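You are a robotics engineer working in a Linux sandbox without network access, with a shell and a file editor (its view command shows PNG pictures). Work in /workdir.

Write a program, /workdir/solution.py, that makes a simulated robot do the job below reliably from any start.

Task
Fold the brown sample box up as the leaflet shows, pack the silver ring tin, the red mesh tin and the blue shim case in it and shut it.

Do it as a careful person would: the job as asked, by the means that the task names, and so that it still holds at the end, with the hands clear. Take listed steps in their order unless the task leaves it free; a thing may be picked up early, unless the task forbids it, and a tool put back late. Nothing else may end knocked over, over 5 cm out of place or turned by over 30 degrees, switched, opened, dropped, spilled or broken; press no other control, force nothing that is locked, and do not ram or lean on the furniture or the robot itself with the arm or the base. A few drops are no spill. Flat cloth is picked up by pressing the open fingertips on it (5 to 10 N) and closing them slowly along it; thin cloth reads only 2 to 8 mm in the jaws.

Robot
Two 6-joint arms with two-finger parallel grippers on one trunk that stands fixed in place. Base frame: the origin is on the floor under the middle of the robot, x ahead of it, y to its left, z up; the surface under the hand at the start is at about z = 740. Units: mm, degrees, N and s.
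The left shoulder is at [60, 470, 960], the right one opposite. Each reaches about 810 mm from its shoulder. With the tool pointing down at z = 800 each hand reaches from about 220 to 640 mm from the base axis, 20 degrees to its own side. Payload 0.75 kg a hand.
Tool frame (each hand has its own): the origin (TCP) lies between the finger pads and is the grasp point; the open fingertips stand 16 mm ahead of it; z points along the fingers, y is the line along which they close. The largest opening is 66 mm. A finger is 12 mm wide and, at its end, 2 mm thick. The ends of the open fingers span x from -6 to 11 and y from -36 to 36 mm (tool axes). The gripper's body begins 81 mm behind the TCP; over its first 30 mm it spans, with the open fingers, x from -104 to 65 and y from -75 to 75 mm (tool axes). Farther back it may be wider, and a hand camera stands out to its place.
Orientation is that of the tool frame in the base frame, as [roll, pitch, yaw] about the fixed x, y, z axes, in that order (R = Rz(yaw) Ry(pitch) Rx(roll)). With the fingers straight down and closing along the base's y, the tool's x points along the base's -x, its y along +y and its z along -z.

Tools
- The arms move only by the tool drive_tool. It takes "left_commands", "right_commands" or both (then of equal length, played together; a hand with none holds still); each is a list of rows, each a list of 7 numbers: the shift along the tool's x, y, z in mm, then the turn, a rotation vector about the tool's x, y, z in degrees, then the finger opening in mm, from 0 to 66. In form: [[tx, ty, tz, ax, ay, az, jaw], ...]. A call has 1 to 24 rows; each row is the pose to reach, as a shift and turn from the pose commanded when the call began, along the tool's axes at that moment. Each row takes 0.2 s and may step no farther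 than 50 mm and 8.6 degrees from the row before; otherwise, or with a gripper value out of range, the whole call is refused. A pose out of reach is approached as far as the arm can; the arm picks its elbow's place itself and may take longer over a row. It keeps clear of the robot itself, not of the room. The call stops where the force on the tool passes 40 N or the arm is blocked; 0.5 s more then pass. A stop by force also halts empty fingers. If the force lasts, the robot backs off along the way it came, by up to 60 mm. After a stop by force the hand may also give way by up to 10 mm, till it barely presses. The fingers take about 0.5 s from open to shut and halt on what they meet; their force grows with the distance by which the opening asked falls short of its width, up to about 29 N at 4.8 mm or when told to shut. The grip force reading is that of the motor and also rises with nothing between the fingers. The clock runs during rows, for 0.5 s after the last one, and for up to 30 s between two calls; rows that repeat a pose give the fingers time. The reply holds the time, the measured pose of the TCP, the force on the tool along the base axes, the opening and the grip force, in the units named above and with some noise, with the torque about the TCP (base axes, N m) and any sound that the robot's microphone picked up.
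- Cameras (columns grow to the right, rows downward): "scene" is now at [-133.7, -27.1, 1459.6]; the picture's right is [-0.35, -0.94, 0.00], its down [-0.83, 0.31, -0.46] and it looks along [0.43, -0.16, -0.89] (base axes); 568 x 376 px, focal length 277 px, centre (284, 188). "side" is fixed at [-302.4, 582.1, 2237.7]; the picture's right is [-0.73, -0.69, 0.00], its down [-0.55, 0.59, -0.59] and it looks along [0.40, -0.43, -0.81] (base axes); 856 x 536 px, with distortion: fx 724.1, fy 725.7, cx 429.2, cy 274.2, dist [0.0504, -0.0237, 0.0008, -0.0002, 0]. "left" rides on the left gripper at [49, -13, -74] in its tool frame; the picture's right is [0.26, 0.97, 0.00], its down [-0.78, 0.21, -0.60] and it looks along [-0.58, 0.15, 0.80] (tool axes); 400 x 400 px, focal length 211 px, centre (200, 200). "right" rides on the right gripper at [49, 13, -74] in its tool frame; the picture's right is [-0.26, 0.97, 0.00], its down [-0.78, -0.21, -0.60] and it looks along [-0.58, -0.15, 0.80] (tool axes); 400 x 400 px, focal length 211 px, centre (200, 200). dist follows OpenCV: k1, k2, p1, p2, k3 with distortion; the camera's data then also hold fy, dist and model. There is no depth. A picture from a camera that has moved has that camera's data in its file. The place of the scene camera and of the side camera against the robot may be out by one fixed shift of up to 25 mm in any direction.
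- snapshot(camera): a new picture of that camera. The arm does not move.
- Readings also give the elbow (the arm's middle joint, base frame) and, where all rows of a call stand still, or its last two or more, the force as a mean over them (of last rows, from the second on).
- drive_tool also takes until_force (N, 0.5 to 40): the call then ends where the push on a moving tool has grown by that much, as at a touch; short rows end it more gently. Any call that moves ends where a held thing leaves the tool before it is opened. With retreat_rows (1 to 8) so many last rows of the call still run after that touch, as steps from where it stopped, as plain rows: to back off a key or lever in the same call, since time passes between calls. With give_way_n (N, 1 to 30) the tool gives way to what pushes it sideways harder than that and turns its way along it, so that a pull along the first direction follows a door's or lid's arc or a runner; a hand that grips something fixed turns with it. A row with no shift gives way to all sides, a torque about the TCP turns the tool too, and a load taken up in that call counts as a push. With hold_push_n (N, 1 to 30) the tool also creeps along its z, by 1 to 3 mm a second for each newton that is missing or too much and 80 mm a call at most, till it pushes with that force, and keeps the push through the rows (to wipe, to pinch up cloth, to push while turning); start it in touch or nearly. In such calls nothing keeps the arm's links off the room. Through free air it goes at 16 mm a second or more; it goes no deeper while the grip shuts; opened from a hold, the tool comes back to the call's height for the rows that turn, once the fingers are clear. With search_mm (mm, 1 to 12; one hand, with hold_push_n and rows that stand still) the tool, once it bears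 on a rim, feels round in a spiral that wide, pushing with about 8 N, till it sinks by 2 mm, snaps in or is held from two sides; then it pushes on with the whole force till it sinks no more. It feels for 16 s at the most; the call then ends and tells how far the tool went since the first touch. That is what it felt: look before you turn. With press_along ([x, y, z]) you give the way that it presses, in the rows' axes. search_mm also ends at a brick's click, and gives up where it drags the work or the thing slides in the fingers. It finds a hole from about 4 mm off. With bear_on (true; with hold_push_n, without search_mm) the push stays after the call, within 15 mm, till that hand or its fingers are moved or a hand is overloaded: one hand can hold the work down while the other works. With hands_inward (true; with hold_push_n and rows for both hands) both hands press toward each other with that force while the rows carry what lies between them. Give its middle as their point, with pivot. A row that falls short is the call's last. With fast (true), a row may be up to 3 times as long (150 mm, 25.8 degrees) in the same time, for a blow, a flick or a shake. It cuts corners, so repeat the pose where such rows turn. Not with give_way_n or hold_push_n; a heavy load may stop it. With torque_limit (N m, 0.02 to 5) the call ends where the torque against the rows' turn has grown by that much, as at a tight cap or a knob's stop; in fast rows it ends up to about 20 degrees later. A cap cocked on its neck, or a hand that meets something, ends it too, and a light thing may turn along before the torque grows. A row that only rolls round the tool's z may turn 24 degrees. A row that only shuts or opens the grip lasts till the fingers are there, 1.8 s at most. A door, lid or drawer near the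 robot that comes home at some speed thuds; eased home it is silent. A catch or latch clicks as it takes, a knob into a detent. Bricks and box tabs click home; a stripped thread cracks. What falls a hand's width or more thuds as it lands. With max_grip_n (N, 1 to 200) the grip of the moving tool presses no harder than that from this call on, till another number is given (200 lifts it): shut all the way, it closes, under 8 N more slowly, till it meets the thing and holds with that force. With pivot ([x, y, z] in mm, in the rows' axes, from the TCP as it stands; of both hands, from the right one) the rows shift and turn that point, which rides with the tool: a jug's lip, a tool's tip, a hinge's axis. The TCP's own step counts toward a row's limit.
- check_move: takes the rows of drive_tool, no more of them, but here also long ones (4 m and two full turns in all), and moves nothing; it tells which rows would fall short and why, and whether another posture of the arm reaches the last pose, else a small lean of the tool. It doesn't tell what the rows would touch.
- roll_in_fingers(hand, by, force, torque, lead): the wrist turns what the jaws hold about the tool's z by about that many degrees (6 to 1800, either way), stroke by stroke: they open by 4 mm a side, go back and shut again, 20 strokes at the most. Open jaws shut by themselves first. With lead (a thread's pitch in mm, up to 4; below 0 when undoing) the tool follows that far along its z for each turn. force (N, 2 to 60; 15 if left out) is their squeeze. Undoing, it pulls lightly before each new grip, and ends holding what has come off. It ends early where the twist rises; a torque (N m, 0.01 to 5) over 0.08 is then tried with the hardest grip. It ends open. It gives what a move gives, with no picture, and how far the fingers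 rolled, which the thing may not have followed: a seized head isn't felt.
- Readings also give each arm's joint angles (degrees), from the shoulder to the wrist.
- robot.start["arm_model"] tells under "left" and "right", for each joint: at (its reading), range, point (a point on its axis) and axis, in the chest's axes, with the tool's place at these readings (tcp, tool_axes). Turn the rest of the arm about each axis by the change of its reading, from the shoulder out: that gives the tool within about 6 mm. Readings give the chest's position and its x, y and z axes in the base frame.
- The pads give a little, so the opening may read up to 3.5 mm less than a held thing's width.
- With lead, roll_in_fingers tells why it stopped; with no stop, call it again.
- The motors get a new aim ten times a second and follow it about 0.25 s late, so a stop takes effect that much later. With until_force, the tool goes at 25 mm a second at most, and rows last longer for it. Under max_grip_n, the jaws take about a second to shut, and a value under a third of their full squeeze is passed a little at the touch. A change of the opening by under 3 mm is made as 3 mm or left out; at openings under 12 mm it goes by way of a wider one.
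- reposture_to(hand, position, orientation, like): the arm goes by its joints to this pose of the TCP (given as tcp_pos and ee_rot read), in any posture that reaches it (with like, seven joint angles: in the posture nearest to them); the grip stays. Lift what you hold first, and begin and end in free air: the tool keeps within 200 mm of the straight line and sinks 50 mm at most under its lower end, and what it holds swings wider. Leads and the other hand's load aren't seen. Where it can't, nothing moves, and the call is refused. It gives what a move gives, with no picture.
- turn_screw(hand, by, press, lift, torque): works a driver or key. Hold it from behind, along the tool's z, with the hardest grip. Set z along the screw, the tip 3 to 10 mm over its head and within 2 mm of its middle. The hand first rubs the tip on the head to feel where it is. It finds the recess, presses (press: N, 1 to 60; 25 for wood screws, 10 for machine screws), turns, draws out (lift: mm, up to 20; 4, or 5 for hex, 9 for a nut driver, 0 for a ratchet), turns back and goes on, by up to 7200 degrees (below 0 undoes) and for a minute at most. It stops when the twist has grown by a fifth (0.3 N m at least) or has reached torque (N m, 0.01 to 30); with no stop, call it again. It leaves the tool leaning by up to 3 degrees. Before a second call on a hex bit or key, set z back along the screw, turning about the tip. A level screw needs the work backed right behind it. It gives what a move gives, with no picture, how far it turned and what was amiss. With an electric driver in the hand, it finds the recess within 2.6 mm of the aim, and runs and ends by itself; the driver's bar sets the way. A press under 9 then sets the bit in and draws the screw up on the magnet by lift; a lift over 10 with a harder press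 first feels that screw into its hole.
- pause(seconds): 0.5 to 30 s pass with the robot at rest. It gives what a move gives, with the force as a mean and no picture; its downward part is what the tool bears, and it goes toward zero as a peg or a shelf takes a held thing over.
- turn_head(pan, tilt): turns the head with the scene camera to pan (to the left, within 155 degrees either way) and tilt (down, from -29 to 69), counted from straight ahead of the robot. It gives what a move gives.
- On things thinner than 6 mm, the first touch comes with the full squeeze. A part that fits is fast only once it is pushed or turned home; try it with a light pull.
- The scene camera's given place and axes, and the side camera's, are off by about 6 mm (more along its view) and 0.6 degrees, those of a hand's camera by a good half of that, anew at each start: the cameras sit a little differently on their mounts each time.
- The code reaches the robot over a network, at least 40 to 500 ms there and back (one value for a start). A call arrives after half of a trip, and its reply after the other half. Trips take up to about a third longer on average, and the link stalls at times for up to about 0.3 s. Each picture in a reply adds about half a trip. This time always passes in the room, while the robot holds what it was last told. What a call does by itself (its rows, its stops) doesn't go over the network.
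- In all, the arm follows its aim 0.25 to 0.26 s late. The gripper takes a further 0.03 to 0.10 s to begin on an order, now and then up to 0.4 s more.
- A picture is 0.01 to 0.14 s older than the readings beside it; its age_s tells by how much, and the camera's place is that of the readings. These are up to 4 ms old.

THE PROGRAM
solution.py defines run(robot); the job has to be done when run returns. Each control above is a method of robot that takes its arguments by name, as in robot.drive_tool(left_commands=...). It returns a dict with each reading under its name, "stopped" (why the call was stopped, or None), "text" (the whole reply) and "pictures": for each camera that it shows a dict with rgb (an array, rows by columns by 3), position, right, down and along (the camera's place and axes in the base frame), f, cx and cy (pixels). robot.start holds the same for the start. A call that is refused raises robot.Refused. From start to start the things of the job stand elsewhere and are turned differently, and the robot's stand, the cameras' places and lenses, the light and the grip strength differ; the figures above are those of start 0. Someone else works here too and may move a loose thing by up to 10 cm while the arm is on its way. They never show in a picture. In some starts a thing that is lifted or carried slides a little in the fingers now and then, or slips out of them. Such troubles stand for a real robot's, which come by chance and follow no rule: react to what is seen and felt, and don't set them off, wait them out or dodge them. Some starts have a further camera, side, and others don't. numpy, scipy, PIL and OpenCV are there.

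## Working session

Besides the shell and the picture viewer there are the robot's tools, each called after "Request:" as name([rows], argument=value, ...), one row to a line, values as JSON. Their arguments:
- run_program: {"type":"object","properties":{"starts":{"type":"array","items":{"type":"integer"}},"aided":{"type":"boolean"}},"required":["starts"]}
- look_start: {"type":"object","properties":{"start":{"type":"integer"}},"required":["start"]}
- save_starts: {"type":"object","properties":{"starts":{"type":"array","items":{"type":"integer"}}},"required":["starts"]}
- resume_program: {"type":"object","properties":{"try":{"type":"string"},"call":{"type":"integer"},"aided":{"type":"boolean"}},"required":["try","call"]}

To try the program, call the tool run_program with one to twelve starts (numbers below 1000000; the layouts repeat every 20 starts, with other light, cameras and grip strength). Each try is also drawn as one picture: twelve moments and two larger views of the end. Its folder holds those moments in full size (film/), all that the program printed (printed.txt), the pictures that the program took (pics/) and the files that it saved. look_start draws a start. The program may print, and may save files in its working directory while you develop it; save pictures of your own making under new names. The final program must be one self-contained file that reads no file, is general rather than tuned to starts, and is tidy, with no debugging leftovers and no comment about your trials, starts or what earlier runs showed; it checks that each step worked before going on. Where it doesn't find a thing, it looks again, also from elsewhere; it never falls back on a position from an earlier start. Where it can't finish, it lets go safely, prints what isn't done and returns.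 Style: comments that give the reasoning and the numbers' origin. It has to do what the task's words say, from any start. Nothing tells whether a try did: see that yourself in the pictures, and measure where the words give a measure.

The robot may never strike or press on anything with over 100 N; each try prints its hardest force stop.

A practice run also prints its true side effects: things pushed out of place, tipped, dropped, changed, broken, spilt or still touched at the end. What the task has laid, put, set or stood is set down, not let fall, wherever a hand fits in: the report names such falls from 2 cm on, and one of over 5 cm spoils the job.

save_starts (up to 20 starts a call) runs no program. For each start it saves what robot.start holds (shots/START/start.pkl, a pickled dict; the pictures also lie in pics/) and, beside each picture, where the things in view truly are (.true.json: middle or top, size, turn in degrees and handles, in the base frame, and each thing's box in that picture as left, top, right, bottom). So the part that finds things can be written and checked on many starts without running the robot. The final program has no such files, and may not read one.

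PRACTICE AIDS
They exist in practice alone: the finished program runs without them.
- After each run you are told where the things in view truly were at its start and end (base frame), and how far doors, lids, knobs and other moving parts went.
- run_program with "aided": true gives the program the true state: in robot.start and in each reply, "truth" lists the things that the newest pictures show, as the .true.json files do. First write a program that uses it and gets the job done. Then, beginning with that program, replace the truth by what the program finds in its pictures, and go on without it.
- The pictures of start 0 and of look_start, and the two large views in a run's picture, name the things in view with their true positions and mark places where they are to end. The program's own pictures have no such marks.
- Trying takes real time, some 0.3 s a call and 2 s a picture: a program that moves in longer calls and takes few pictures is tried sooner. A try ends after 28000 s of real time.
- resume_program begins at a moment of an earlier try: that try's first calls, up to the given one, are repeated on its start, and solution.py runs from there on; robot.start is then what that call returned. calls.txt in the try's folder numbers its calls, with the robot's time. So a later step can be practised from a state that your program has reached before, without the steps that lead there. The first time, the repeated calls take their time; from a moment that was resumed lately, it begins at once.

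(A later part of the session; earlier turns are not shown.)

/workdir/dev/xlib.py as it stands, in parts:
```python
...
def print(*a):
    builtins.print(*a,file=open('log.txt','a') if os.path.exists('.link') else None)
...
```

```bash
cd /workdir && cat src/40_*.py src/50_*.py src/62_*.py
```

```text
# ---------------------------------------------------------------- seeing

class Camera:
    """A pinhole camera; the columns of `axes` are right, down and along."""

    def __init__(self, position, axes, lens=(211.0, 200.0, 200.0)):
        self.position, self.axes, self.lens = position, axes, lens

    def depth(self, points):
        return (points - self.position) @ self.axes[:, 2]

    def project(self, points):
        p = (points - self.position) @ self.axes
        return p[..., :2] / np.maximum(p[..., 2:], 1.0) * self.lens[0] + self.lens[1:]

    def in_front(self, polygon, near=15.0):
        """The part of a polygon that lies in front of the camera."""
        kept, depth = [], self.depth(polygon) - near
        for a, b, da, db in zip(polygon, np.roll(polygon, -1, 0), depth, np.roll(depth, -1)):
            if da > 0:
                kept.append(a)
            if da * db < 0:
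                kept.append(a + (b - a) * da / (da - db))
        return np.array(kept)

    def moved(self, change):
        """Shifted (mm) and turned (degrees) along the room's axes."""
        return Camera(self.position + change[:3], from_rotvec(change[3:]) @ self.axes, self.lens)

    def normals(self, points, tangents):
        """Pixels of edge points, and the picture's unit normals to the edge there."""
        pixels = self.project(points)
        t = self.project(points + 0.1 * tangents) - pixels
        return pixels, unit(np.stack([-t[:, 1], t[:, 0]], 1) + 1e-12)


class Picture:
    """A picture with its camera and the colour measures that the searches use."""

    def __init__(self, rgb, camera):
        self.rgb, self.camera = np.asarray(rgb, np.float32), camera
        self.light = self.rgb.mean(2)
        # Card is the only large thing with much more red than blue, in sun or shade.
        self.brown = (self.rgb[..., 0] - self.rgb[..., 2]) / (3 * self.light + 30)
        # The robot and its fingers are nearly black.
        self.dark = 0.42 * np.percentile(self.light, 92)

    def plan(self, image, centre, half, pitch, height):
        """The image seen from straight above on a level plane: rows along x, columns
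        along y. What the picture does not show is NaN."""
        x, y = (np.arange(-int(h / pitch), int(h / pitch) + 1) * pitch + c for c, h in zip(centre, half))
        points = np.stack(np.broadcast_arrays(x[:, None], y[None, :], height), -1)
        return sample(image, self.camera.project(points)), x, y


def sample(image, pixels):
    return map_coordinates(image, [pixels[..., 1] - 0.5, pixels[..., 0] - 0.5], order=1, cval=np.nan)


def strongest_drop(image, pixels, normals, reach):
    """Along each normal: where the image falls most steeply, and by how much over 3 px."""
    places = np.arange(-reach - 2, reach + 2.01, 0.5)
    line = sample(image, pixels[:, None] + places[None, :, None] * normals[:, None])
    drop = np.nan_to_num(line[:, :-8] + line[:, 2:-6] - line[:, 6:-2] - line[:, 8:]) / 2
    best = drop.argmax(1)
    inner = np.clip(best, 1, drop.shape[1] - 2)
    a, b, c = (drop[np.arange(len(best)), inner + k] for k in (-1, 0, 1))
    shift = places[4:-4][inner] + 0.25 * (a - c) / np.minimum(a - 2 * b + c, -1e-6)
    return pixels + shift[:, None] * normals, np.where(best == inner, b, 0)


def cauchy(scale, priors):
    """Robust weights for edge residuals; the last `priors` residuals keep their weight."""
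    def weights(error):
        w = 1 / (1 + (error / scale) ** 2)
        w[-priors:] = 1
        return w
    return weights


def search_blank(picture, box, reach, yaws):
    """Coarse search for the box round its believed place: the best match of its
    silhouette with the brown of the picture. Gives the place and the match (1 is perfect)."""
    pitch, half = 3.0, 330.0
    brown, x, y = picture.plan(picture.brown, box.place[:2], (half + reach,) * 2, pitch, TABLE + CARD)
    light = picture.plan(picture.light, box.place[:2], (half + reach,) * 2, pitch, TABLE + CARD)[0]
    seen = np.nan_to_num(light) > picture.dark
    near = seen & (np.hypot(x[:, None] - box.place[0] - 50, y[None, :] - box.place[1]) < 260 + reach / 2)
    if near.sum() < 300:
        return box.place, 0.0
    low, high = np.percentile(brown[near], (12, 93))
    card = np.where(seen, np.clip((2 * brown - low - high) / max(high - low, 0.06) * 2, -1, 1), 0).astype(np.float32)
    size = 2 * int(half / pitch) + 1
    above = Camera(vec(0, 0, TABLE + 1e5), np.array([[0, 1, 0], [1, 0, 0], [0, 0, -1.0]]),
                   (1e5 / pitch, size / 2, size / 2))
    best = (-1.0, box.place)
    for yaw in yaws:
        inside = np.float32(box.but((0, 0, yaw)).cover(above, (size, size)))
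        border = cv2.dilate(inside, np.ones((17, 17))) - inside
        match = cv2.matchTemplate(card, inside - 1.5 * border, cv2.TM_CCORR)
        shown = cv2.matchTemplate(np.float32(seen), inside + 1.5 * border, cv2.TM_CCORR)
        match /= shown + 0.1 * inside.sum()
        i, j = np.unravel_index(match.argmax(), match.shape)
        best = max(best, (match[i, j], vec(x[i + size // 2], y[j + size // 2], yaw)), key=lambda b: b[0])
    return best[1], best[0]


class Outline:
    """The box's silhouette against the bench, as expected and as found in one picture."""

    def __init__(self, picture, camera, box, reach):
        points, tangents, outward, normal = box.rims()
        pixels, normals = camera.normals(points, tangents)
        normals *= np.sign(((camera.project(points + 0.1 * outward) - pixels) * normals).sum(1))[:, None]
        # Of the card's two faces, the one that shows farther out makes the silhouette.
        self.face = CARD / 2 * np.sign(((camera.project(points + 0.1 * normal) - pixels) * normals).sum(1))
        pixels = camera.project(points + self.face[:, None] * normal)
        cover = box.cover(camera, picture.light.shape).astype(np.float32)
        free = np.all([sample(cover, pixels + d * normals) < 0.5 for d in (2.5, 5)], 0)
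        expected = free & (camera.depth(points) > 25) & (sample(picture.light, pixels + 3 * normals) > picture.dark)
        found, drop = strongest_drop(picture.brown, pixels, normals, reach)
        self.good = expected & (drop > 0.035) & (sample(picture.light, found + 3 * normals) > picture.dark)
        self.expected, self.found, self.normals = expected, found[self.good], normals[self.good]

    def error(self, camera, box):
        points, _, _, normal = box.rims()[:, self.good]
        pixels = camera.project(points + self.face[self.good, None] * normal)
        return ((pixels - self.found) * self.normals).sum(1)


def fit_camera(picture, camera, box, reaches):
    """The camera's pose from a box that is known. Also gives the covariance of that
    pose and the number of outline points that agree with it to a pixel."""
    change, spread = np.zeros(6), vec(15, 15, 15, 4, 4, 4)
    for reach in reaches:
        outline = Outline(picture, camera.moved(change), box, reach)
        if outline.good.sum() < 20:
            return camera, None, 0
        change, information = gauss_newton(
            lambda c: np.r_[outline.error(camera.moved(c), box), c / spread], change, 3, cauchy(max(reach / 5, 0.6), 6))
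    camera = camera.moved(change)
    return camera, np.linalg.inv(information), int((np.abs(outline.error(camera, box)) < 1).sum())


def fit_place(picture, box, reaches=(12, 7, 4, 3)):
    """The box's place, and the angles of its raised panels, from one calibrated picture.
    Also gives the share of the expected outline that agrees, and that in points."""
    raised = [name for name, angle in box.angles.items() if abs(angle) > 5]
    spread = np.r_[15, 15, 5, np.full(len(raised), 2.0)]

    def changed(c):
        return box.but(box.place + c[:3], **{name: box.angles[name] + d for name, d in zip(raised, c[3:])})
    change = np.zeros(len(spread))
    for reach in reaches:
        outline = Outline(picture, picture.camera, changed(change), reach)
        if outline.good.sum() < 15:
            return box, 0.0, 0
        change, _ = gauss_newton(lambda c: np.r_[outline.error(picture.camera, changed(c)), c / spread],
                                 change, 2, cauchy(max(reach / 5, 1.0), len(spread)))
    agreeing = int((np.abs(outline.error(picture.camera, changed(change))) < 2).sum())
    return changed(change), agreeing / outline.expected.sum(), agreeing


def finger_edges(jaw):
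    """Three straight silhouette edges of each finger (tool axes; measured in the hand
    pictures), as points with tangents that keep the finger on one side."""
    points, tangents = [], []
    for a, b, places in ((vec(8.47, 0, TIP), vec(-1.57, 0, TIP), np.linspace(0.25, 0.75, 6)),
                         (vec(-1.57, 0, TIP), vec(-17.23, 4.16, -30), np.linspace(0.08, 0.9, 14)),
                         (vec(15.72, 16.89, -20), vec(8.47, 1, TIP), np.linspace(0.1, 0.92, 14))):
        for s in (1, -1):
            points += [(a + (b - a) * f + Y * jaw / 2) * (1, s, 1) for f in places]
            tangents += [s * unit(b - a) * (1, s, 1)] * len(places)
    return np.array(points), np.array(tangents)


MOUNT_SPREAD = vec(3.3, 3.3, 3.3, 0.3, 0.3, 0.3)     # a good half of 6 mm and 0.6 degrees


def fit_mount(arm, shots):
    """How the camera sits on the hand, from the fingers in (picture, opening) pairs."""
    hand, mount = Pose(np.zeros(3), np.eye(3)), np.zeros(6)
    for reach in (18, 10, 6, 3, 3):
        edges = []
        for picture, jaw in shots:
            points, tangents = finger_edges(jaw)
            pixels, normals = arm.camera(hand, mount).normals(points, tangents)
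            found, rise = strongest_drop(-picture.light, pixels, normals, reach)
            good = (rise > 25) & (sample(picture.light, found - 3 * normals) < picture.dark)
            edges.append((points[good], found[good], normals[good]))
        points, found, normals = map(np.vstack, zip(*edges))

        def residuals(m):
            return np.r_[((arm.camera(hand, m).project(points) - found) * normals).sum(1), m / MOUNT_SPREAD]
        mount, _ = gauss_newton(residuals, mount, 3, cauchy(max(reach / 4, 0.6), 6))
    if (np.abs(residuals(mount)[:-6]) < 0.7).sum() < 40:
        raise Trouble(f"the {arm.name} camera does not show its fingers clearly")
    return mount


def fit_offsets(arms, views, place):
    """Both arms' joint offsets and the blank's place, from the camera poses measured
    against the blank: (arm, joint readings, blank's place used, camera, covariance)."""
    play = np.diag(vec(0.5, 0.5, 0.5, 0.15, 0.15, 0.15) ** 2)       # backlash in the joints
    spread = np.tile(vec(2, 1.5, 1.5, 4, 4, 4), 2)
    whitening = [np.linalg.inv(np.linalg.cholesky(view[4] + play)) for view in views]

    def residuals(x):
        errors = []
        for (arm, read, used, camera, _), white in zip(views, whitening):
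            model = arm.camera(arm.true_pose(read, x[:12].reshape(2, 6)[arms.index(arm)]))
            back = turn(Z, used[2] - x[14])
            position = back @ (model.position - vec(*x[12:14], 0)) + vec(*used[:2], 0)
            errors.append(white @ np.r_[position - camera.position, to_rotvec(back @ model.axes @ camera.axes.T)])
        return np.r_[np.concatenate(errors), x[:12] / spread, (x[12:] - place) / (25, 25, 5)]
    x, _ = gauss_newton(residuals, np.r_[arms[0].offset, arms[1].offset, place], 4, cauchy(3.0, 15))
    arms[0].offset, arms[1].offset = x[:6], x[6:12]
    return x[12:], np.abs(residuals(x)[:-15]).reshape(-1, 6).max(1)


# ---------------------------------------------------------------- the things to pack

THICK = 18.0        # all three are this high
SEEN = 0.25         # a true match scores 0.75 or more from near by, a false one under 0.15


class Item:
    """A thing to pack, known by the coloured band on its top. `band` holds that band's
    inner and outer radius, or for the oblong case its inner and outer half sizes."""

    def __init__(self, name, colour, width, length, band):
        self.name, self.colour, self.width, self.length, self.band = name, colour, width, length, band
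        self.round = width == length
        self.white_rim = self.round and band[1] < width / 2 - 3
        self.place = None           # x, y and the heading across its width
        self.floor = TABLE

    def centre(self):
        return vec(*self.place[:2], self.floor + THICK / 2)

    def points(self, place=None):
        """Points over its top and foot."""
        x, y, yaw = self.place if place is None else place
        a, b = (g.ravel() for g in np.meshgrid(np.linspace(-1, 1, 9), np.linspace(-1, 1, 9)))
        if self.round:
            shrink = np.maximum(abs(a), abs(b)) / np.maximum(np.hypot(a, b), 1e-9)
            a, b = a * shrink, b * shrink
        flat = np.stack([a * self.width / 2, b * self.length / 2, 0 * a], 1) @ turn(Z, yaw).T
        return np.vstack([flat + vec(x, y, self.floor + h) for h in (0, THICK / 2, THICK)])

    def pattern(self, pitch, yaw):
        """Kernel that gives the band's mean less that of the white top beside it."""
        steps = np.arange(-int(38 / pitch), int(38 / pitch) + 1) * pitch
        x, y = steps[:, None], steps[None, :]
        a, b = abs(x * cos(yaw) + y * sin(yaw)), abs(y * cos(yaw) - x * sin(yaw))

        def within(size):
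            beyond = np.hypot(a, b) - size if self.round else np.maximum(a - size[0], b - size[1])
            return np.clip(0.5 - beyond / pitch, 0, 1)
        band = within(self.band[1]) - within(self.band[0])
        white = within(self.band[0]) - within(np.subtract(self.band[0], 6))
        if self.white_rim:
            white = white + within(self.width / 2 - 1) - within(self.band[1])
        return np.float32(band / band.sum() - white / white.sum())

    def match(self, picture, tint, centre, half, pitch, yaws, floor):
        """Pattern match over a window of the plane of the item's top: the map of the
        best score, of the heading that gave it, and the map's x and y."""
        plan, x, y = picture.plan(tint, centre, np.add(half, 38), pitch, floor + THICK)
        yaws = np.zeros(1) if self.round else yaws
        scores = np.array([cv2.matchTemplate(np.float32(np.nan_to_num(plan)), self.pattern(pitch, yaw), cv2.TM_CCORR)
                           for yaw in yaws])
        margin = int(38 / pitch)
        return scores.max(0), yaws[scores.argmax(0)], x[margin:-margin], y[margin:-margin]

    def all_round(self, picture, tint, place, floor):
        """Contrast of the band that two thirds of its way round reach (the ring tin's
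        band has a gap); this tells one blue thing from the other."""
        ways = np.array([level(a) for a in range(0, 360, 10)])

        def round_at(size):
            reach = size if self.round else 1 / (np.abs(ways[:, :2]) / size).max(1, keepdims=True)
            points = (ways * reach) @ turn(Z, place[2]).T + vec(*place[:2], floor + THICK)
            return np.nan_to_num(sample(tint, picture.camera.project(points)))
        beside = round_at(np.subtract(self.band[0], 3.5))
        if self.white_rim:
            beside = np.maximum(beside, round_at(self.band[1] + 3.5))
        return np.percentile(round_at(np.mean(self.band, 0)) - beside, 35)

    def search(self, picture, centre, half, floor=TABLE):
        """The item's place within a window, and how well it matches there."""
        red, green, blue = np.moveaxis(picture.rgb, 2, 0)
        # Taking off a share of green-against-blue keeps the brown card from counting as red.
        tint = blue - red if self.colour == "blue" else red - green - 0.7 * np.abs(green - blue)
        tint = tint / (3 * picture.light + 30)
        neutral = np.median(tint[picture.light >= np.percentile(picture.light, 85)])
        tint = np.clip((tint - neutral) / 0.2, 0, 1)
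        coarse, yaws, x, y = self.match(picture, tint, centre, half, 1.5, np.arange(-90, 90, 7.5), floor)
        found = []
        for _ in range(4):
            i, j = np.unravel_index(coarse.argmax(), coarse.shape)
            fine, fine_yaws, fine_x, fine_y = self.match(picture, tint, (x[i], y[j]), (3, 3), 0.5,
                                                         yaws[i, j] + np.arange(-6, 6.1, 1), floor)
            k = np.unravel_index(fine.argmax(), fine.shape)
            place = vec(fine_x[k[0]], fine_y[k[1]], fine_yaws[k])
            found.append((place, self.all_round(picture, tint, place, floor)))
            coarse[np.hypot(x[:, None] - x[i], y[None, :] - y[j]) < 15] = -1
        return max(found, key=lambda f: f[1])


    # ---- finding, lifting and setting down the items

    def nearer_arm(self, point):
        return self.left if point[1] > -60 else self.right

    def good_view(self, arm, target, distance):
        """A pose, as upright as the reach allows, that shows the target."""
        toward = heading(arm.shoulder - target)
        return self.choose(arm, product((0, 40, 80), (0, 10, 20, 30, 40), (80, 55, 30)), lambda more, lean, yaw: [
            self.viewpoint(arm, target, tool(-arm.side * yaw, lean, toward), distance + more)])[1][0]

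    def look_from(self, arm, target, distance):
        self.travel(arm, self.good_view(arm, target, distance))
        return self.rig.picture(arm)

    def survey(self, wanted):
        """Look over the bench from one place after another until the wanted items are found."""
        missing = set(wanted)
        for item in wanted:
            item.place = None
        stops = [(self.left, 350, 80), (self.right, 300, -340), (self.left, 500, 60), (self.left, 270, 130),
                 (self.left, 330, -40), (self.right, 400, -230), (self.right, 240, -440), (self.right, 290, -150)]
        if missing == {self.mesh}:
            stops.sort(key=lambda stop: stop[0] is self.left)
        for arm, x, y in stops:
            picture = self.look_from(arm, vec(x, y, TABLE), 260)
            for item in list(missing):
                place, score = item.search(picture, (420, -150), (260, 400))
                note("survey", item.name, place, score)
                if score > SEEN:
                    item.place, item.floor = place, TABLE
                    missing.remove(item)
            self.go_home(arm)
            if not missing:
                return
        raise Trouble("not found: " + ", ".join(item.name for item in missing))

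    def obstacles(self, but=None):
        return np.vstack([vec(0, 0, 0)[None], self.box.points(raised=True)]
                         + [item.points() for item in self.items if item is not but and item.place is not None])

    @staticmethod
    def grasp_pose(item, place, floor, yaw, lean, jaw):
        """The fingers straddle the item with their lowest corners 4 mm over its foot."""
        axes = tool(yaw, lean, yaw)
        pose = tip_at(vec(*place[:2], floor + 4 + 5 * abs(sin(lean))), axes, jaw)
        return pose.but(level(yaw) * -5 * sin(lean))

    def grasps(self, arm, item, place, floor, lean, jaw):
        """(cost, yaw) of the ways to hold the item there that are in reach and keep clear."""
        obstacles, ways = cKDTree(self.obstacles(but=item)), []
        for yaw in range(-180, 180, 15) if item.round else (place[2] - 90, place[2] + 90):
            pose = self.grasp_pose(item, place, floor, yaw, lean, jaw)
            spare = min(arm.spare(pose), arm.spare(pose.but(55 * Z)))
            if spare > 2 and clear_of_room(arm, pose, 10):
                room = obstacles.query(hand_points(pose))[0].min()
                if room > 3:
                    roll = arm.reading_for(pose)[5]
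                    ways.append((3 * max(0, 14 - room) + max(0, 12 - spare) + abs(roll) / 15, yaw, roll))
        return ways

    def plan_carry(self, arm, item, goal, floor):
        """Lean, yaw for taking and yaw for setting down; None if there is no way."""
        plans = [(abs(lean) / 2 + take[0] + put[0], lean, take[1], put[1])
                 for lean in range(-40, 21, 10)
                 for takes, puts in [(self.grasps(arm, item, item.place, item.floor, lean, min(item.width + 16, OPEN)),
                                      self.grasps(arm, item, goal, floor, lean, item.width + 7))]
                 for take in takes for put in puts if abs(take[2] - put[2]) < 120]
        return min(plans)[1:] if plans else None

    def take(self, arm, item, goal, floor):
        """Grip the item; gives the lean and the yaw with which to set it down, or None if
        it was not where it had been seen."""
        rig = self.rig
        for _ in range(4):
            plan = self.plan_carry(arm, item, goal, floor)
            if plan is None:
                self.draw_near(arm, item)
            else:
                lean, yaw, put_yaw = plan
                pose = self.grasp_pose(item, item.place, item.floor, yaw, lean, OPEN)
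                self.travel(arm, pose.but(48 * Z))
            # The last look comes from just above, as someone may have moved it meanwhile.
            place, score = item.search(rig.picture(arm), item.place[:2], (45, 45), item.floor)
            note("hover", item.name, plan, place - item.place, score)
            if score < SEEN:
                return None
            still = np.hypot(*(place - item.place)[:2]) < 12 and abs(wrap(place[2] - item.place[2], 180)) < 10
            if plan and still:
                yaw, item.place = yaw + wrap(place[2] - item.place[2], 180), place
                break
            item.place = place
        else:
            return None
        pose = self.grasp_pose(item, item.place, item.floor, yaw, lean, min(item.width + 16, OPEN))
        rig.move(arm, pose.but(22 * Z), pose.but(20 * Z), step=10)
        rig.settle(arm, 1.2)
        rig.move(arm, pose, pose, step=6)
        show(arm, "at grasp")
        if arm.true_pose().p[2] > pose.p[2] + 6:
            return None
        rig.move(arm, *[pose.but(jaw=0)] * 2, max_grip_n=20)
        show(arm, "gripped")
        return (lean, put_yaw) if abs(arm.opening - item.width) < 5 else None

    def holds(self, arm, item):
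        return abs(arm.opening - item.width) < 6

    def carry(self, arm, item, goal, floor, lean, yaw):
        """Carry the gripped item as low as the way allows and set it down."""
        rig, start = self.rig, arm.aim
        end = self.grasp_pose(item, goal, floor, yaw, lean, 0)
        obstacles = cKDTree(self.obstacles(but=item))
        load = (item.points() - start.p) @ start.axes
        for lift in (12, 28, 56, 75):
            height = start.p[2] - item.floor + TABLE + lift
            way = arm.between(start.at_height(height), end.at_height(height), 20)
            if all(obstacles.query(np.vstack([hand_points(p.but(jaw=item.width)), p.p + load @ p.axes.T]))[0].min() > 7
                   for p in way):
                break
        rig.move(arm, start.at_height(height), step=10)
        rig.play({arm: way + way[-1:]})
        rig.settle(arm, 1.0)
        show(arm, "over goal", lift)
        rig.move(arm, end.but(4 * Z), end.but(force=-2 * Z), step=6)
        show(arm, "down")
        item.place, item.floor = vec(*goal), floor
        loose = end.but(jaw=item.width + 7)
        rig.move(arm, end.but(force=-1 * Z), end, loose, loose, loose, step=6)
        rig.move(arm, loose.but(18 * Z), loose.but(55 * Z), step=8)

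    def shift_item(self, item, goal, floor, tolerance):
        """Bring an item to a place, and see that it is there."""
        rig = self.rig
        for _ in range(6):
            arm = self.nearer_arm(item.place)
            try:
                grip = self.take(arm, item, goal, floor)
                if grip:
                    self.carry(arm, item, goal, floor, *grip)
            except Stopped as stop:
                note("stopped", stop)
            self.travel(arm, arm.aim.but(jaw=OPEN).at_height(max(arm.aim.p[2], TABLE + 85)), height=TABLE + 85)
            place, score = item.search(rig.picture(arm), item.place[:2], (60, 60), item.floor)
            note("after", item.name, place - goal, score)
            if score > SEEN:
                item.place = place
                if np.hypot(*(place - goal)[:2]) < tolerance:
                    return
            else:
                self.go_home(arm)
                self.survey([item])
        raise Trouble(f"the {item.name} could not be set in its place")

    def draw_near(self, arm, item):
        """Slide an item that is out of reach toward the shoulder, under a fingertip."""
        toward = heading(arm.shoulder - item.centre())
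        top = vec(*item.place[:2], item.floor + THICK)
        self.press(arm, self.pressing_pose(arm, [[top]], (20, 30, 40, 48)), 5)
        self.rig.move(arm, arm.aim.but(70 * level(toward), force=2.5 * level(toward) - 5 * Z), step=8)
        self.lift_off(arm)
        item.place[:2] += 70 * level(toward)[:2]
        self.travel(arm, self.good_view(arm, item.centre(), 170))

    def clear_bench(self, station):
        """Set aside the items that lie where the box or the hands round it have to go."""
        for item, spots in ((self.ring, ((255, 150), (345, 155))), (self.case, ((345, 150), (255, 150))),
                            (self.mesh, ((290, -370), (270, -440)))):
            swept = np.vstack([self.box.but(self.box.place + (station - self.box.place) * f).points()
                               for f in np.linspace(0.2, 1, 5)])
            x, y = item.place[:2]
            if gap(swept, item.points()) > 25 and (x < 285 or y < -270):
                continue
            others = self.obstacles(but=item)
            free = [spot for spot in spots if gap(others, item.points(vec(*spot, 0))) > 16]
            if not free:
                raise Trouble(f"there is no room to set the {item.name} aside")
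            self.shift_item(item, vec(*free[0], 0), TABLE, 15)
        for arm in self.rig.arms:
            self.go_home(arm)
```

View /workdir/start0/pics/000_scene.png

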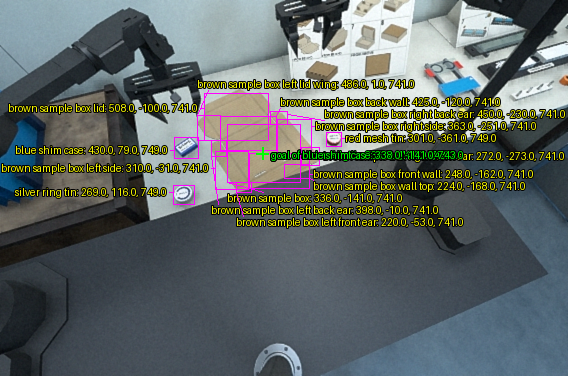

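```bash
cd /workdir && cat runs/029_start0/log.txt | sed -E 's/ (lbe|rbe)=[-0-9?]*//g' | cut -c1-200 | tail -40; ls runs/029_start0 runs/029_start0/film; cat runs/028_start0/log.txt | sed -E 's/ (lbe|rbe)=[-0-9?]*//g' | cut -c1-200 | tail -45
```

```text
[221] folded l tip [-13.4  75.5  44.3] err [1.6 1.6 0.6] F [-7.6 12.6  3.6] jaw 41.2 T[416, -45, 742] 1 t0 lfe=88 ls=92 rfe=83 rs=76
[222] held l tip [-12.9  75.2  44.3] err [2.1 1.3 0.6] F [-6.1 12.4  3.1] jaw 41.2 T[416, -46, 742] 1 t0 lfe=88 ls=92 rfe=83 rs=76
[223] released l tip [-14.6  97.5  70.5] err [ 0.4 -0.1 -0.6] F [ 6.  -6.5 -3.7] jaw 40.5 T[416, -46, 742] 1 t0 lfe=88 ls=86 rfe=83 rs=76
[225] locate [ 3.   0.3 -0.5] [420.3 -44.6   1.7] 0.98 153 T[416, -46, 742] 1 t0 lfe=88 ls=86 rfe=83 rs=76
[233] folded r tip [-15.  -74.3  44.5] err [ 0.  -0.4  0.8] F [-6.4 -7.2  2.7] jaw 40.3 T[417, -45, 742] 1 t0 lfe=88 ls=86 rfe=83 rs=92
[234] held r tip [-14.8 -73.9  44.5] err [0.2 0.  0.8] F [-6.6 -7.6  2.8] jaw 40.5 T[417, -44, 742] 1 t0 lfe=88 ls=86 rfe=83 rs=92
[235] released r tip [-15.  -96.4  70.1] err [-0.   0.3 -1.4] F [ 7.   4.7 -5.4] jaw 40.0 T[417, -44, 742] 1 t0 lfe=88 ls=86 rfe=83 rs=85
[237] locate [-0.5  1.1 -0.1] [419.8 -43.5   1.6] 0.99 201 T[417, -44, 742] 1 t0 lfe=88 ls=86 rfe=83 rs=85
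[240] === saved straight call 240 t 716.9 T[416, -44, 742] 1 t0 lfe=88 ls=86 rfe=83 rs=85
[245] slid l tip [55.4 55.2  3.3] err [ 8.2  6.9 -0.6] F [-9.   5.5  6. ] jaw 0.0 T[444, -41, 741] 13 t0 lfe=88 ls=86 rfe=83 rs=85
[245] slid r tip [-90.  -83.5   3.5] err [ 5.1 -2.4 -0.4] F [-4.9 -0.5  5.7] jaw 0.0 T[444, -41, 741] 13 t0 lfe=88 ls=86 rfe=83 rs=85
[250] locate [ 4.8  2.  -2.1] [447.8 -40.   13.9] 1.0 142 T[444, -41, 742] 13 t0 lfe=88 ls=86 rfe=83 rs=85
[250] === saved to_front_station call 250 t 747.8 T[444, -41, 742] 13 t0 lfe=88 ls=86 rfe=83 rs=85
[251] choose pressing_pose 9.76 [25, 25, 90]
[254] === saved hold_for_front call 254 t 763.6 T[444, -41, 741] 13 t0 lfe=88 ls=86 rfe=83 rs=85
[254] === saved sw call 254 t 763.6 T[444, -41, 741] 13 t0 lfe=88 ls=86 rfe=83 rs=85
[256] locate [-1.6  0.3  0.1] [446.2 -39.7  13.9] 0.99 145 T[443, -41, 741] 14 t0 lfe=88 ls=86 rfe=83 rs=85
[260] bench r tip [-143.6  -14.9    7.7] err [0.3 0.1 3.2] F [-5.9 -5.   9.2] jaw 40.5 T[442, -41, 741] 14 t0 lfe=88 ls=86 rfe=83 rs=85
[261] kinked r tip [-124.8  -15.3   46.4] err [-10.4  -0.3 -11. ] F [-13.7  -2.3  -1.1] jaw 41.4 T[445, -39, 741] 15 t0 front=12 inner=14 lfe=88 ls=86 rfe=83 rs=85 top=15
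[263] let go r tip [-153.5  -14.5   56.2] err [ 0.4  0.5 -1.2] F [ 6.2  6.2 -3.3] jaw 40.0 T[445, -39, 741] 15 t0 lfe=88 ls=86 rfe=83 rs=85 top=3
[267] bench r tip [-142.7  -14.6    7.8] err [1.1 0.4 3.4] F [-7.5 -6.  11.8] jaw 40.5 T[444, -39, 741] 15 t0 lfe=88 ls=86 rfe=83 rs=85 top=3
[268] kinked r tip [-122.7  -15.2   46.4] err [ -8.3  -0.2 -11.1] F [-10.1  -0.5  -0.8] jaw 41.2 T[445, -38, 741] 15 t0 front=13 inner=13 lfe=88 ls=86 rfe=83 rs=85 top=19
[270] let go r tip [-154.   -15.4   56.1] err [-0.1 -0.4 -1.4] F [ 5.3  6.2 -3.7] jaw 40.0 T[445, -38, 741] 15 t0 front=2 lfe=88 ls=86 rfe=83 rs=85 top=8
[273] bench r tip [-143.9  -15.5    7.7] err [-0.  -0.5  3.3] F [-3.5 -1.6  9.6] jaw 40.0 T[445, -38, 741] 15 t0 front=2 lfe=88 ls=86 rfe=83 rs=85 top=8
[274] kinked r tip [-112.4  -24.3   46.1] err [  2.   -9.3 -11.5] F [-4.  -0.3 -4.7] jaw 40.3 T[445, -38, 741] 15 t0 front=24 inner=7 lfe=88 ls=86 rfe=83 rs=85 top=18
[276] let go r tip [-154.3  -15.7   56.2] err [-0.4 -0.7 -1.3] F [ 4.8  5.7 -3.5] jaw 40.0 T[445, -38, 741] 15 t0 front=9 lfe=88 ls=86 rfe=83 rs=85 top=9
[279] 0 r tip [-133.6  -48.7   24.2] err [-2.   0.4 -0.4] F [-3.3 -1.3 -5.2] jaw 40.3 T[444, -38, 741] 15 t0 front=12 lfe=88 ls=86 rfe=83 rs=85 top=10
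[280] 2 r tip [-116.5  -45.6   46. ] err [2.3 2.9 3.7] F [-11.   -4.4   2.9] jaw 40.6 T[444, -38, 741] 15 t0 front=24 inner=8 lfe=88 ls=86 rfe=83 rs=85 top=19
[281] 4 r tip [-94.6 -45.8  58.1] err [9.5 2.3 6.3] F [-10.4  -1.2   2.3] jaw 40.5 T[444, -38, 741] 15 t0 front=38 inner=11 lfe=88 ls=86 rfe=83 rs=85 top=23
[282] 6 r tip [-78.5 -48.3  59.1] err [12.6 -0.7  4.4] F [-10.1  -2.5   1.7] jaw 40.5 T[444, -38, 741] 15 t0 front=53 inner=9 lfe=88 ls=86 rfe=83 rs=85 top=21
[283] 8 r tip [-69.1 -49.6  56.8] err [11.6 -2.3  2.4] F [-12.   -3.3   2.2] jaw 40.5 T[444, -38, 741] 15 t0 front=62 inner=7 lfe=88 ls=86 rfe=85 rs=84 top=19
[284] 10 r tip [-59.  -51.3  52.1] err [10.3 -3.7  2.1] F [3.3 3.1 0.8] jaw 40.5 T[444, -38, 741] 15 t0 front=73 inner=4 lfe=88 ls=86 rfe=87 rs=84 top=15
[285] 12 r tip [-56.5 -51.6  42.3] err [ 4.  -3.6  0.6] F [3.  1.9 0.6] jaw 40.5 T[444, -38, 741] 15 t0 front=76 lfe=88 ls=86 rfe=87 rs=84 top=12
[285] folded r tip [-56.5 -51.6  42.3] err [ 4.  -3.6  0.6] F [3.  1.9 0.6] jaw 40.5 T[444, -38, 741] 15 t0 front=76 lfe=88 ls=86 rfe=87 rs=84 top=12
[286] held r tip [-57.3 -51.7  41.5] err [ 3.2 -3.7 -0.2] F [0.7 1.2 0.6] jaw 40.5 T[444, -38, 741] 15 t0 front=76 lfe=88 ls=86 rfe=87 rs=84 top=12
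[287] released r tip [-122.1  -48.2   70. ] err [-0.1 -0.2 -0.6] F [ 8.   3.3 -4.4] jaw 40.0 T[444, -38, 741] 15 t0 front=42 lfe=88 ls=86 rfe=83 rs=84 top=10
[290] locate [2.1 2.4 2.1] [448.3 -37.3  16. ] 0.97 153 T[444, -39, 741] 15 t0 front=42 lfe=88 ls=86 rfe=83 rs=84 top=10
[290] === saved raise_front call 290 t 859.8 T[444, -39, 741] 15 t0 front=42 lfe=88 ls=86 rfe=83 rs=84 top=10
runs/029_start0:
calls.pkl
calls.txt
film
film.png
log.txt
pics
printed.txt
snap0225.pkl
snap0237.pkl
snap0250.pkl
snap0256.pkl
snap0264.pkl
snap0271.pkl
snap0277.pkl
snap0290.pkl
solution.py
state_hold_for_front.pkl
state_raise_front.pkl
state_straight.pkl
state_sw.pkl
state_to_front_station.pkl

runs/029_start0/film:
00_639s.png
01_675s.png
02_675s.png
03_711s.png
04_711s.png
05_752s.png
06_752s.png
07_792s.png
08_792s.png
09_835s.png
10_835s.png
11_860s.png
[234] locate [-0.3 -0.3 -0. ] [445.6 -39.1  14.4] 0.99 142 T[442, -40, 741] 14 t0 lfe=88 ls=74 rfe=83 rs=76
[238] bench r tip [-145.6  -16.1    7.8] err [-1.7 -1.1  3.4] F [-4.6 -5.8 14.3] jaw 40.0 T[441, -40, 741] 14 t0 lfe=88 ls=74 rfe=83 rs=76
[239] kinked r tip [-125.2  -13.8   47. ] err [-10.8   1.2 -10.6] F [-12.9  -0.8  -0.2] jaw 41.2 T[442, -39, 741] 15 t0 front=10 inner=14 lfe=88 ls=74 rfe=83 rs=76 top=19
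[241] let go r tip [-153.6  -14.9   56.4] err [ 0.3  0.1 -1.3] F [ 5.5  5.4 -3.4] jaw 39.8 T[442, -39, 741] 15 t0 lfe=88 ls=74 rfe=83 rs=76 top=7
[244] bench r tip [-144.   -14.4    7.8] err [-0.2  0.6  3.4] F [-3.3 -2.5 12. ] jaw 40.2 T[442, -39, 741] 15 t0 lfe=88 ls=74 rfe=83 rs=76 top=7
[245] kinked r tip [-113.2  -22.    48.5] err [ 1.2 -7.  -9.1] F [-5.5 -0.  -3.6] jaw 40.2 T[443, -39, 741] 15 t0 front=23 inner=9 lfe=88 ls=74 rfe=83 rs=76 top=21
[247] let go r tip [-154.   -15.1   56.8] err [-0.1 -0.1 -0.7] F [ 6.   5.9 -3.6] jaw 39.8 T[442, -39, 741] 15 t0 front=8 lfe=88 ls=74 rfe=83 rs=76 top=9
[251] folded r tip [-25.2 -48.5  52.9] err [-7.1  0.9  5.4] F [-11.1  -6.4  21.9] jaw 41.0 T[442, -38, 741] 15 t0 front=108 lfe=154 ls=67 rfe=154 rs=67 top=55
[252] held r tip [-21.5 -48.1  51.4] err [-3.4  1.3  3.9] F [-5.  -2.9 17.3] jaw 40.7 T[442, -38, 741] 15 t0 front=113 lfe=150 ls=57 rfe=150 rs=57 top=51
[253] released r tip [-97.5 -49.3  96.9] err [-0.  0.  0.] F [ 7.2  3.2 -3.2] jaw 39.8 T[442, -38, 741] 15 t0 front=66 lfe=91 ls=69 rfe=90 rs=69 top=27
[256] locate [0.1 2.  1.4] [445.7 -37.2  15.8] 0.99 179 T[442, -39, 741] 15 t0 front=66 lfe=91 ls=69 rfe=90 rs=69 top=27
[256] === saved raise_front call 256 t 767.4 T[442, -39, 741] 15 t0 front=66 lfe=91 ls=69 rfe=90 rs=69 top=27
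[259] roll 0 18.29 r tip [-84.  -46.7  75.5] err [2.  0.4 1.7] F [-7.2 -3.1  2. ] jaw 27.9 T[441, -39, 741] 15 t0 front=80 lfe=91 ls=69 rfe=90 rs=69 top=27
[260] roll 2 36.09 r tip [-65.6 -48.8  62.8] err [ 3.4 -2.1  0.1] F [-7.4 -2.9  3.6] jaw 41.7 T[441, -39, 741] 15 t0 front=96 inner=5 lfe=109 ls=71 rfe=109 rs=71 top=39
[261] roll 4 45.39 r tip [-57.4 -48.9  51.1] err [-1.7 -2.3  6.6] F [-17.5  -8.5  21.8] jaw 44.7 T[441, -39, 741] 15 t0 front=98 inner=15 lfe=124 ls=75 rfe=126 rs=74 top=52
[262]   !! drive_tool ['stopped in row 2 (right hand): the force on the tool passed its limit at 40 N (the readings are from after the stop); the commanded pose is now the me']
[262]  last):
  File "/workdir/dev/harness.py", line 55, in play
    else: eval('j.'+st+('' if '(' in st else '()'),{**vars(sol),'j':j});save(''.join(c for c in st if c.isalnum() or c=='_'))
          ~~~~^^^^^^^^^^^^^^^^^^^^^^^^^^^^^^^^^^^^^^^^^^^^^^^^^^^^^^^^^
  File "<string>", line 1, in <module>
  File "/workdir/dev/sol.py", line 1394, in lock_front
    rig.move(arm, *path[k:k + 2], step=6, max_grip_n=200)
    ~~~~~~~~^^^^^^^^^^^^^^^^^^^^^^^^^^^^^^^^^^^^^^^^^^^^^
  File "/workdir/dev/sol.py", line 332, in move
    self.play({arm: self.line(arm, poses, step)}, **options)
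    ~~~~~~~~~^^^^^^^^^^^^^^^^^^^^^^^^^^^^^^^^^^^^^^^^^^^^^^^
  File "/workdir/dev/sol.py", line 320, in play
    raise Stopped(self.reply["stopped"])
sol.Stopped: stopped in row 2 (right hand): the force on the tool passed its limit at 40 N (the readings are from after the stop); the commanded pose is now the measured one

[262] T[442, -38, 741] 16 t0 front=97 inner=14 lfe=126 ls=76 rfe=128 rs=75 top=56
```

```bash
cd /workdir && cat dev/dry.py dev/t10.py; python3 -c "
import json
for t in json.load(open('start0/pics/000_scene.true.json')) if __import__('os').path.exists('start0/pics/000_scene.true.json') else []: print(t)
"; ls start0/pics shots | head -40
```

```text
"""dry run with ideal kinematics: reach and clearances"""
from util import *
import harness
sol.note=lambda *a:print(*a) if a[0]=="choose" else None;sol.show=lambda *a:None;sol.ang=lambda:''
LOG={}
def where():
    f=sys._getframe(2);n=[]
    while f:
        if f.f_code.co_filename.endswith('sol.py') and f.f_code.co_name not in('move','play','<dictcomp>'): n.append(f.f_code.co_name+(':'+f.f_locals['name'] if isinstance(f.f_locals.get('name'),str) and f.f_code.co_name not in('measure',) else ''))
        f=f.f_back
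    return '>'.join(n[::-1][1:][:3])
def fore(a):
    L=a.forward(a.inverse(a.aim.p,a.aim.axes))[2];f=np.linspace(L[2][0],L[3][0],14)
    return np.vstack([f+30*d for d in(X,-X,Y,-Y,Z,-Z)])
def make(j):
    rig=j.rig
    def play(paths,**o):
        w=where();ob=cKDTree(j.obstacles())
        for k in range(max(map(len,paths.values()))):
            for arm,p in paths.items():
                new=p[min(k,len(p)-1)];a,b=arm.commanded;arm.aim=new;c,d=arm.commanded=arm.command_for(new)
                if np.linalg.norm(c-a)>50 or np.linalg.norm(to_rotvec(b.T@d))>8.6: print('STEP',w,np.linalg.norm(c-a),np.linalg.norm(to_rotvec(b.T@d)))
                arm.read=arm.joints;arm.opening=new.jaw
            H=[np.vstack([hand_points(a.aim),fore(a)]) for a in rig.arms];hh=gap(*H)
            for arm in paths:
                body=arm.aim.p+BODY@arm.aim.axes.T
                room=max([m for m in(-20,-10,0,10,20,30) if clear_of_room(arm,arm.aim,m)]+[-99])
                v=vec(arm.spare(arm.aim),hh,ob.query(body)[0].min(),body[:,2].min()-TABLE,room);key=w+' '+arm.name[0]
                LOG[key]=np.minimum(LOG.get(key,v),v)
    rig.play=play;rig.pause=lambda s:None;rig.picture=lambda a:None;j.locate=lambda p:True
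def report(all=False):
    print('spare, hand-hand, body-things, body-table, room')
    for k,v in LOG.items():
        if all or v[0]<3 or v[1]<30 or v[2]<18 or v[3]<25 or v[4]<10: print(k.ljust(70),v.round())
    LOG.clear()
def fresh(run='runs/013_start0'):
    j=state(run,'calibrate');k=Job.__new__(Job);rig=j.rig
    R=sol.Rig;sol.Rig=lambda r:rig;k.__init__(None);sol.Rig=R;k.box=j.box;make(k);return k
def verbose(): sol.debug=lambda o,m,path,f:print('   ',o,round(m),np.min([f(p) for p in path[::-3]+path[:1]],0).round())
def verbose():
    def dbg(o,m,path,f):
        arm=sys._getframe(1).f_locals['arm'];q=np.array([arm.reading_for(p) for p in path])
        print('   ',o,round(m),np.min([f(p) for p in path[::-3]+path[:1]],0).round(),q.min(0)[1:].round(),q.max(0)[1:].round())
    sol.debug=dbg
def verbose(fn=None):
    def dbg(o,m,path,f):
        if not path or (fn and sys._getframe(2).f_code.co_name!=fn): return
        arm=sys._getframe(1).f_locals['arm'];q=np.array([arm.reading_for(p) for p in path])
        if m>0: print('   ',str(o).replace('np.float64','').replace('array',''),round(m),np.min([f(p) for p in path[::-3]+path[:1]],0).round(),q.min(0)[1:].round(),q.max(0)[1:].round())
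    sol.debug=dbg
from dry import *
j=fresh();k=state('runs/023_start0','ears');j.box=k.box
for a,b in zip(j.items,k.items): a.place=b.place
seq=iter([(0,0,0),(14,0,0),(54,36,27),(90,90,90)])
def gauge(p,names): j.box.angles.update(zip(names,next(seq)))
j.gauge=gauge
j.find_box=lambda a:None;j.to_front_station();j.hold_for_front();j.raise_front();j.lock_front();report(True)
shots:
0
1
10
11
12
13
14
15
16
17
18
19
2
3
4
5
6
7
8
9

start0/pics:
000_left.json
000_left.png
000_right.json
000_right.png
000_scene.json
000_scene.png
000_side.json
000_side.png
```

```bash
cd /workdir && python3 -c "
import json
for t in json.load(open('shots/0/pics/000_scene.true.json')): print(t)
" 2>/dev/null || ls shots/0 shots/0/pics; python3 - <<'E'
from PIL import Image
import glob
im=Image.open('/workdir/start0/pics/000_side.png');print(im.size)
E
ls runs/00[2-9]*/pics | head -80
```

```text
time_s
things
(856, 536)
runs/002_start0/pics:
000_left.json
000_left.png
000_right.json
000_right.png
000_scene.json
000_scene.png
000_side.json
000_side.png

runs/003_start14/pics:
000_left.json
000_left.png
000_right.json
000_right.png
000_scene.json
000_scene.png
000_side.json
000_side.png
007_scene.json
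007_scene.png
008_side.json
008_side.png

runs/004_start14/pics:
000_left.json
000_left.png
000_right.json
000_right.png
000_scene.json
000_scene.png
000_side.json
000_side.png
002_left.json
002_left.png
004_right.json
004_right.png
007_right.json
007_right.png
009_right.json
009_right.png
012_right.json
012_right.png
014_right.json
014_right.png
016_right.json
016_right.png
019_right.json
019_right.png
021_right.json
021_right.png
023_right.json
023_right.png
026_right.json
026_right.png
028_right.json
028_right.png
030_right.json
030_right.png
033_right.json
033_right.png
038_left.json
038_left.png
040_left.json
040_left.png
043_left.json
043_left.png
045_left.json
045_left.png
046_scene.json
046_scene.png
047_side.json
047_side.png
049_left.json
049_left.png
050_scene.json
050_scene.png
051_side.json
051_side.png
```

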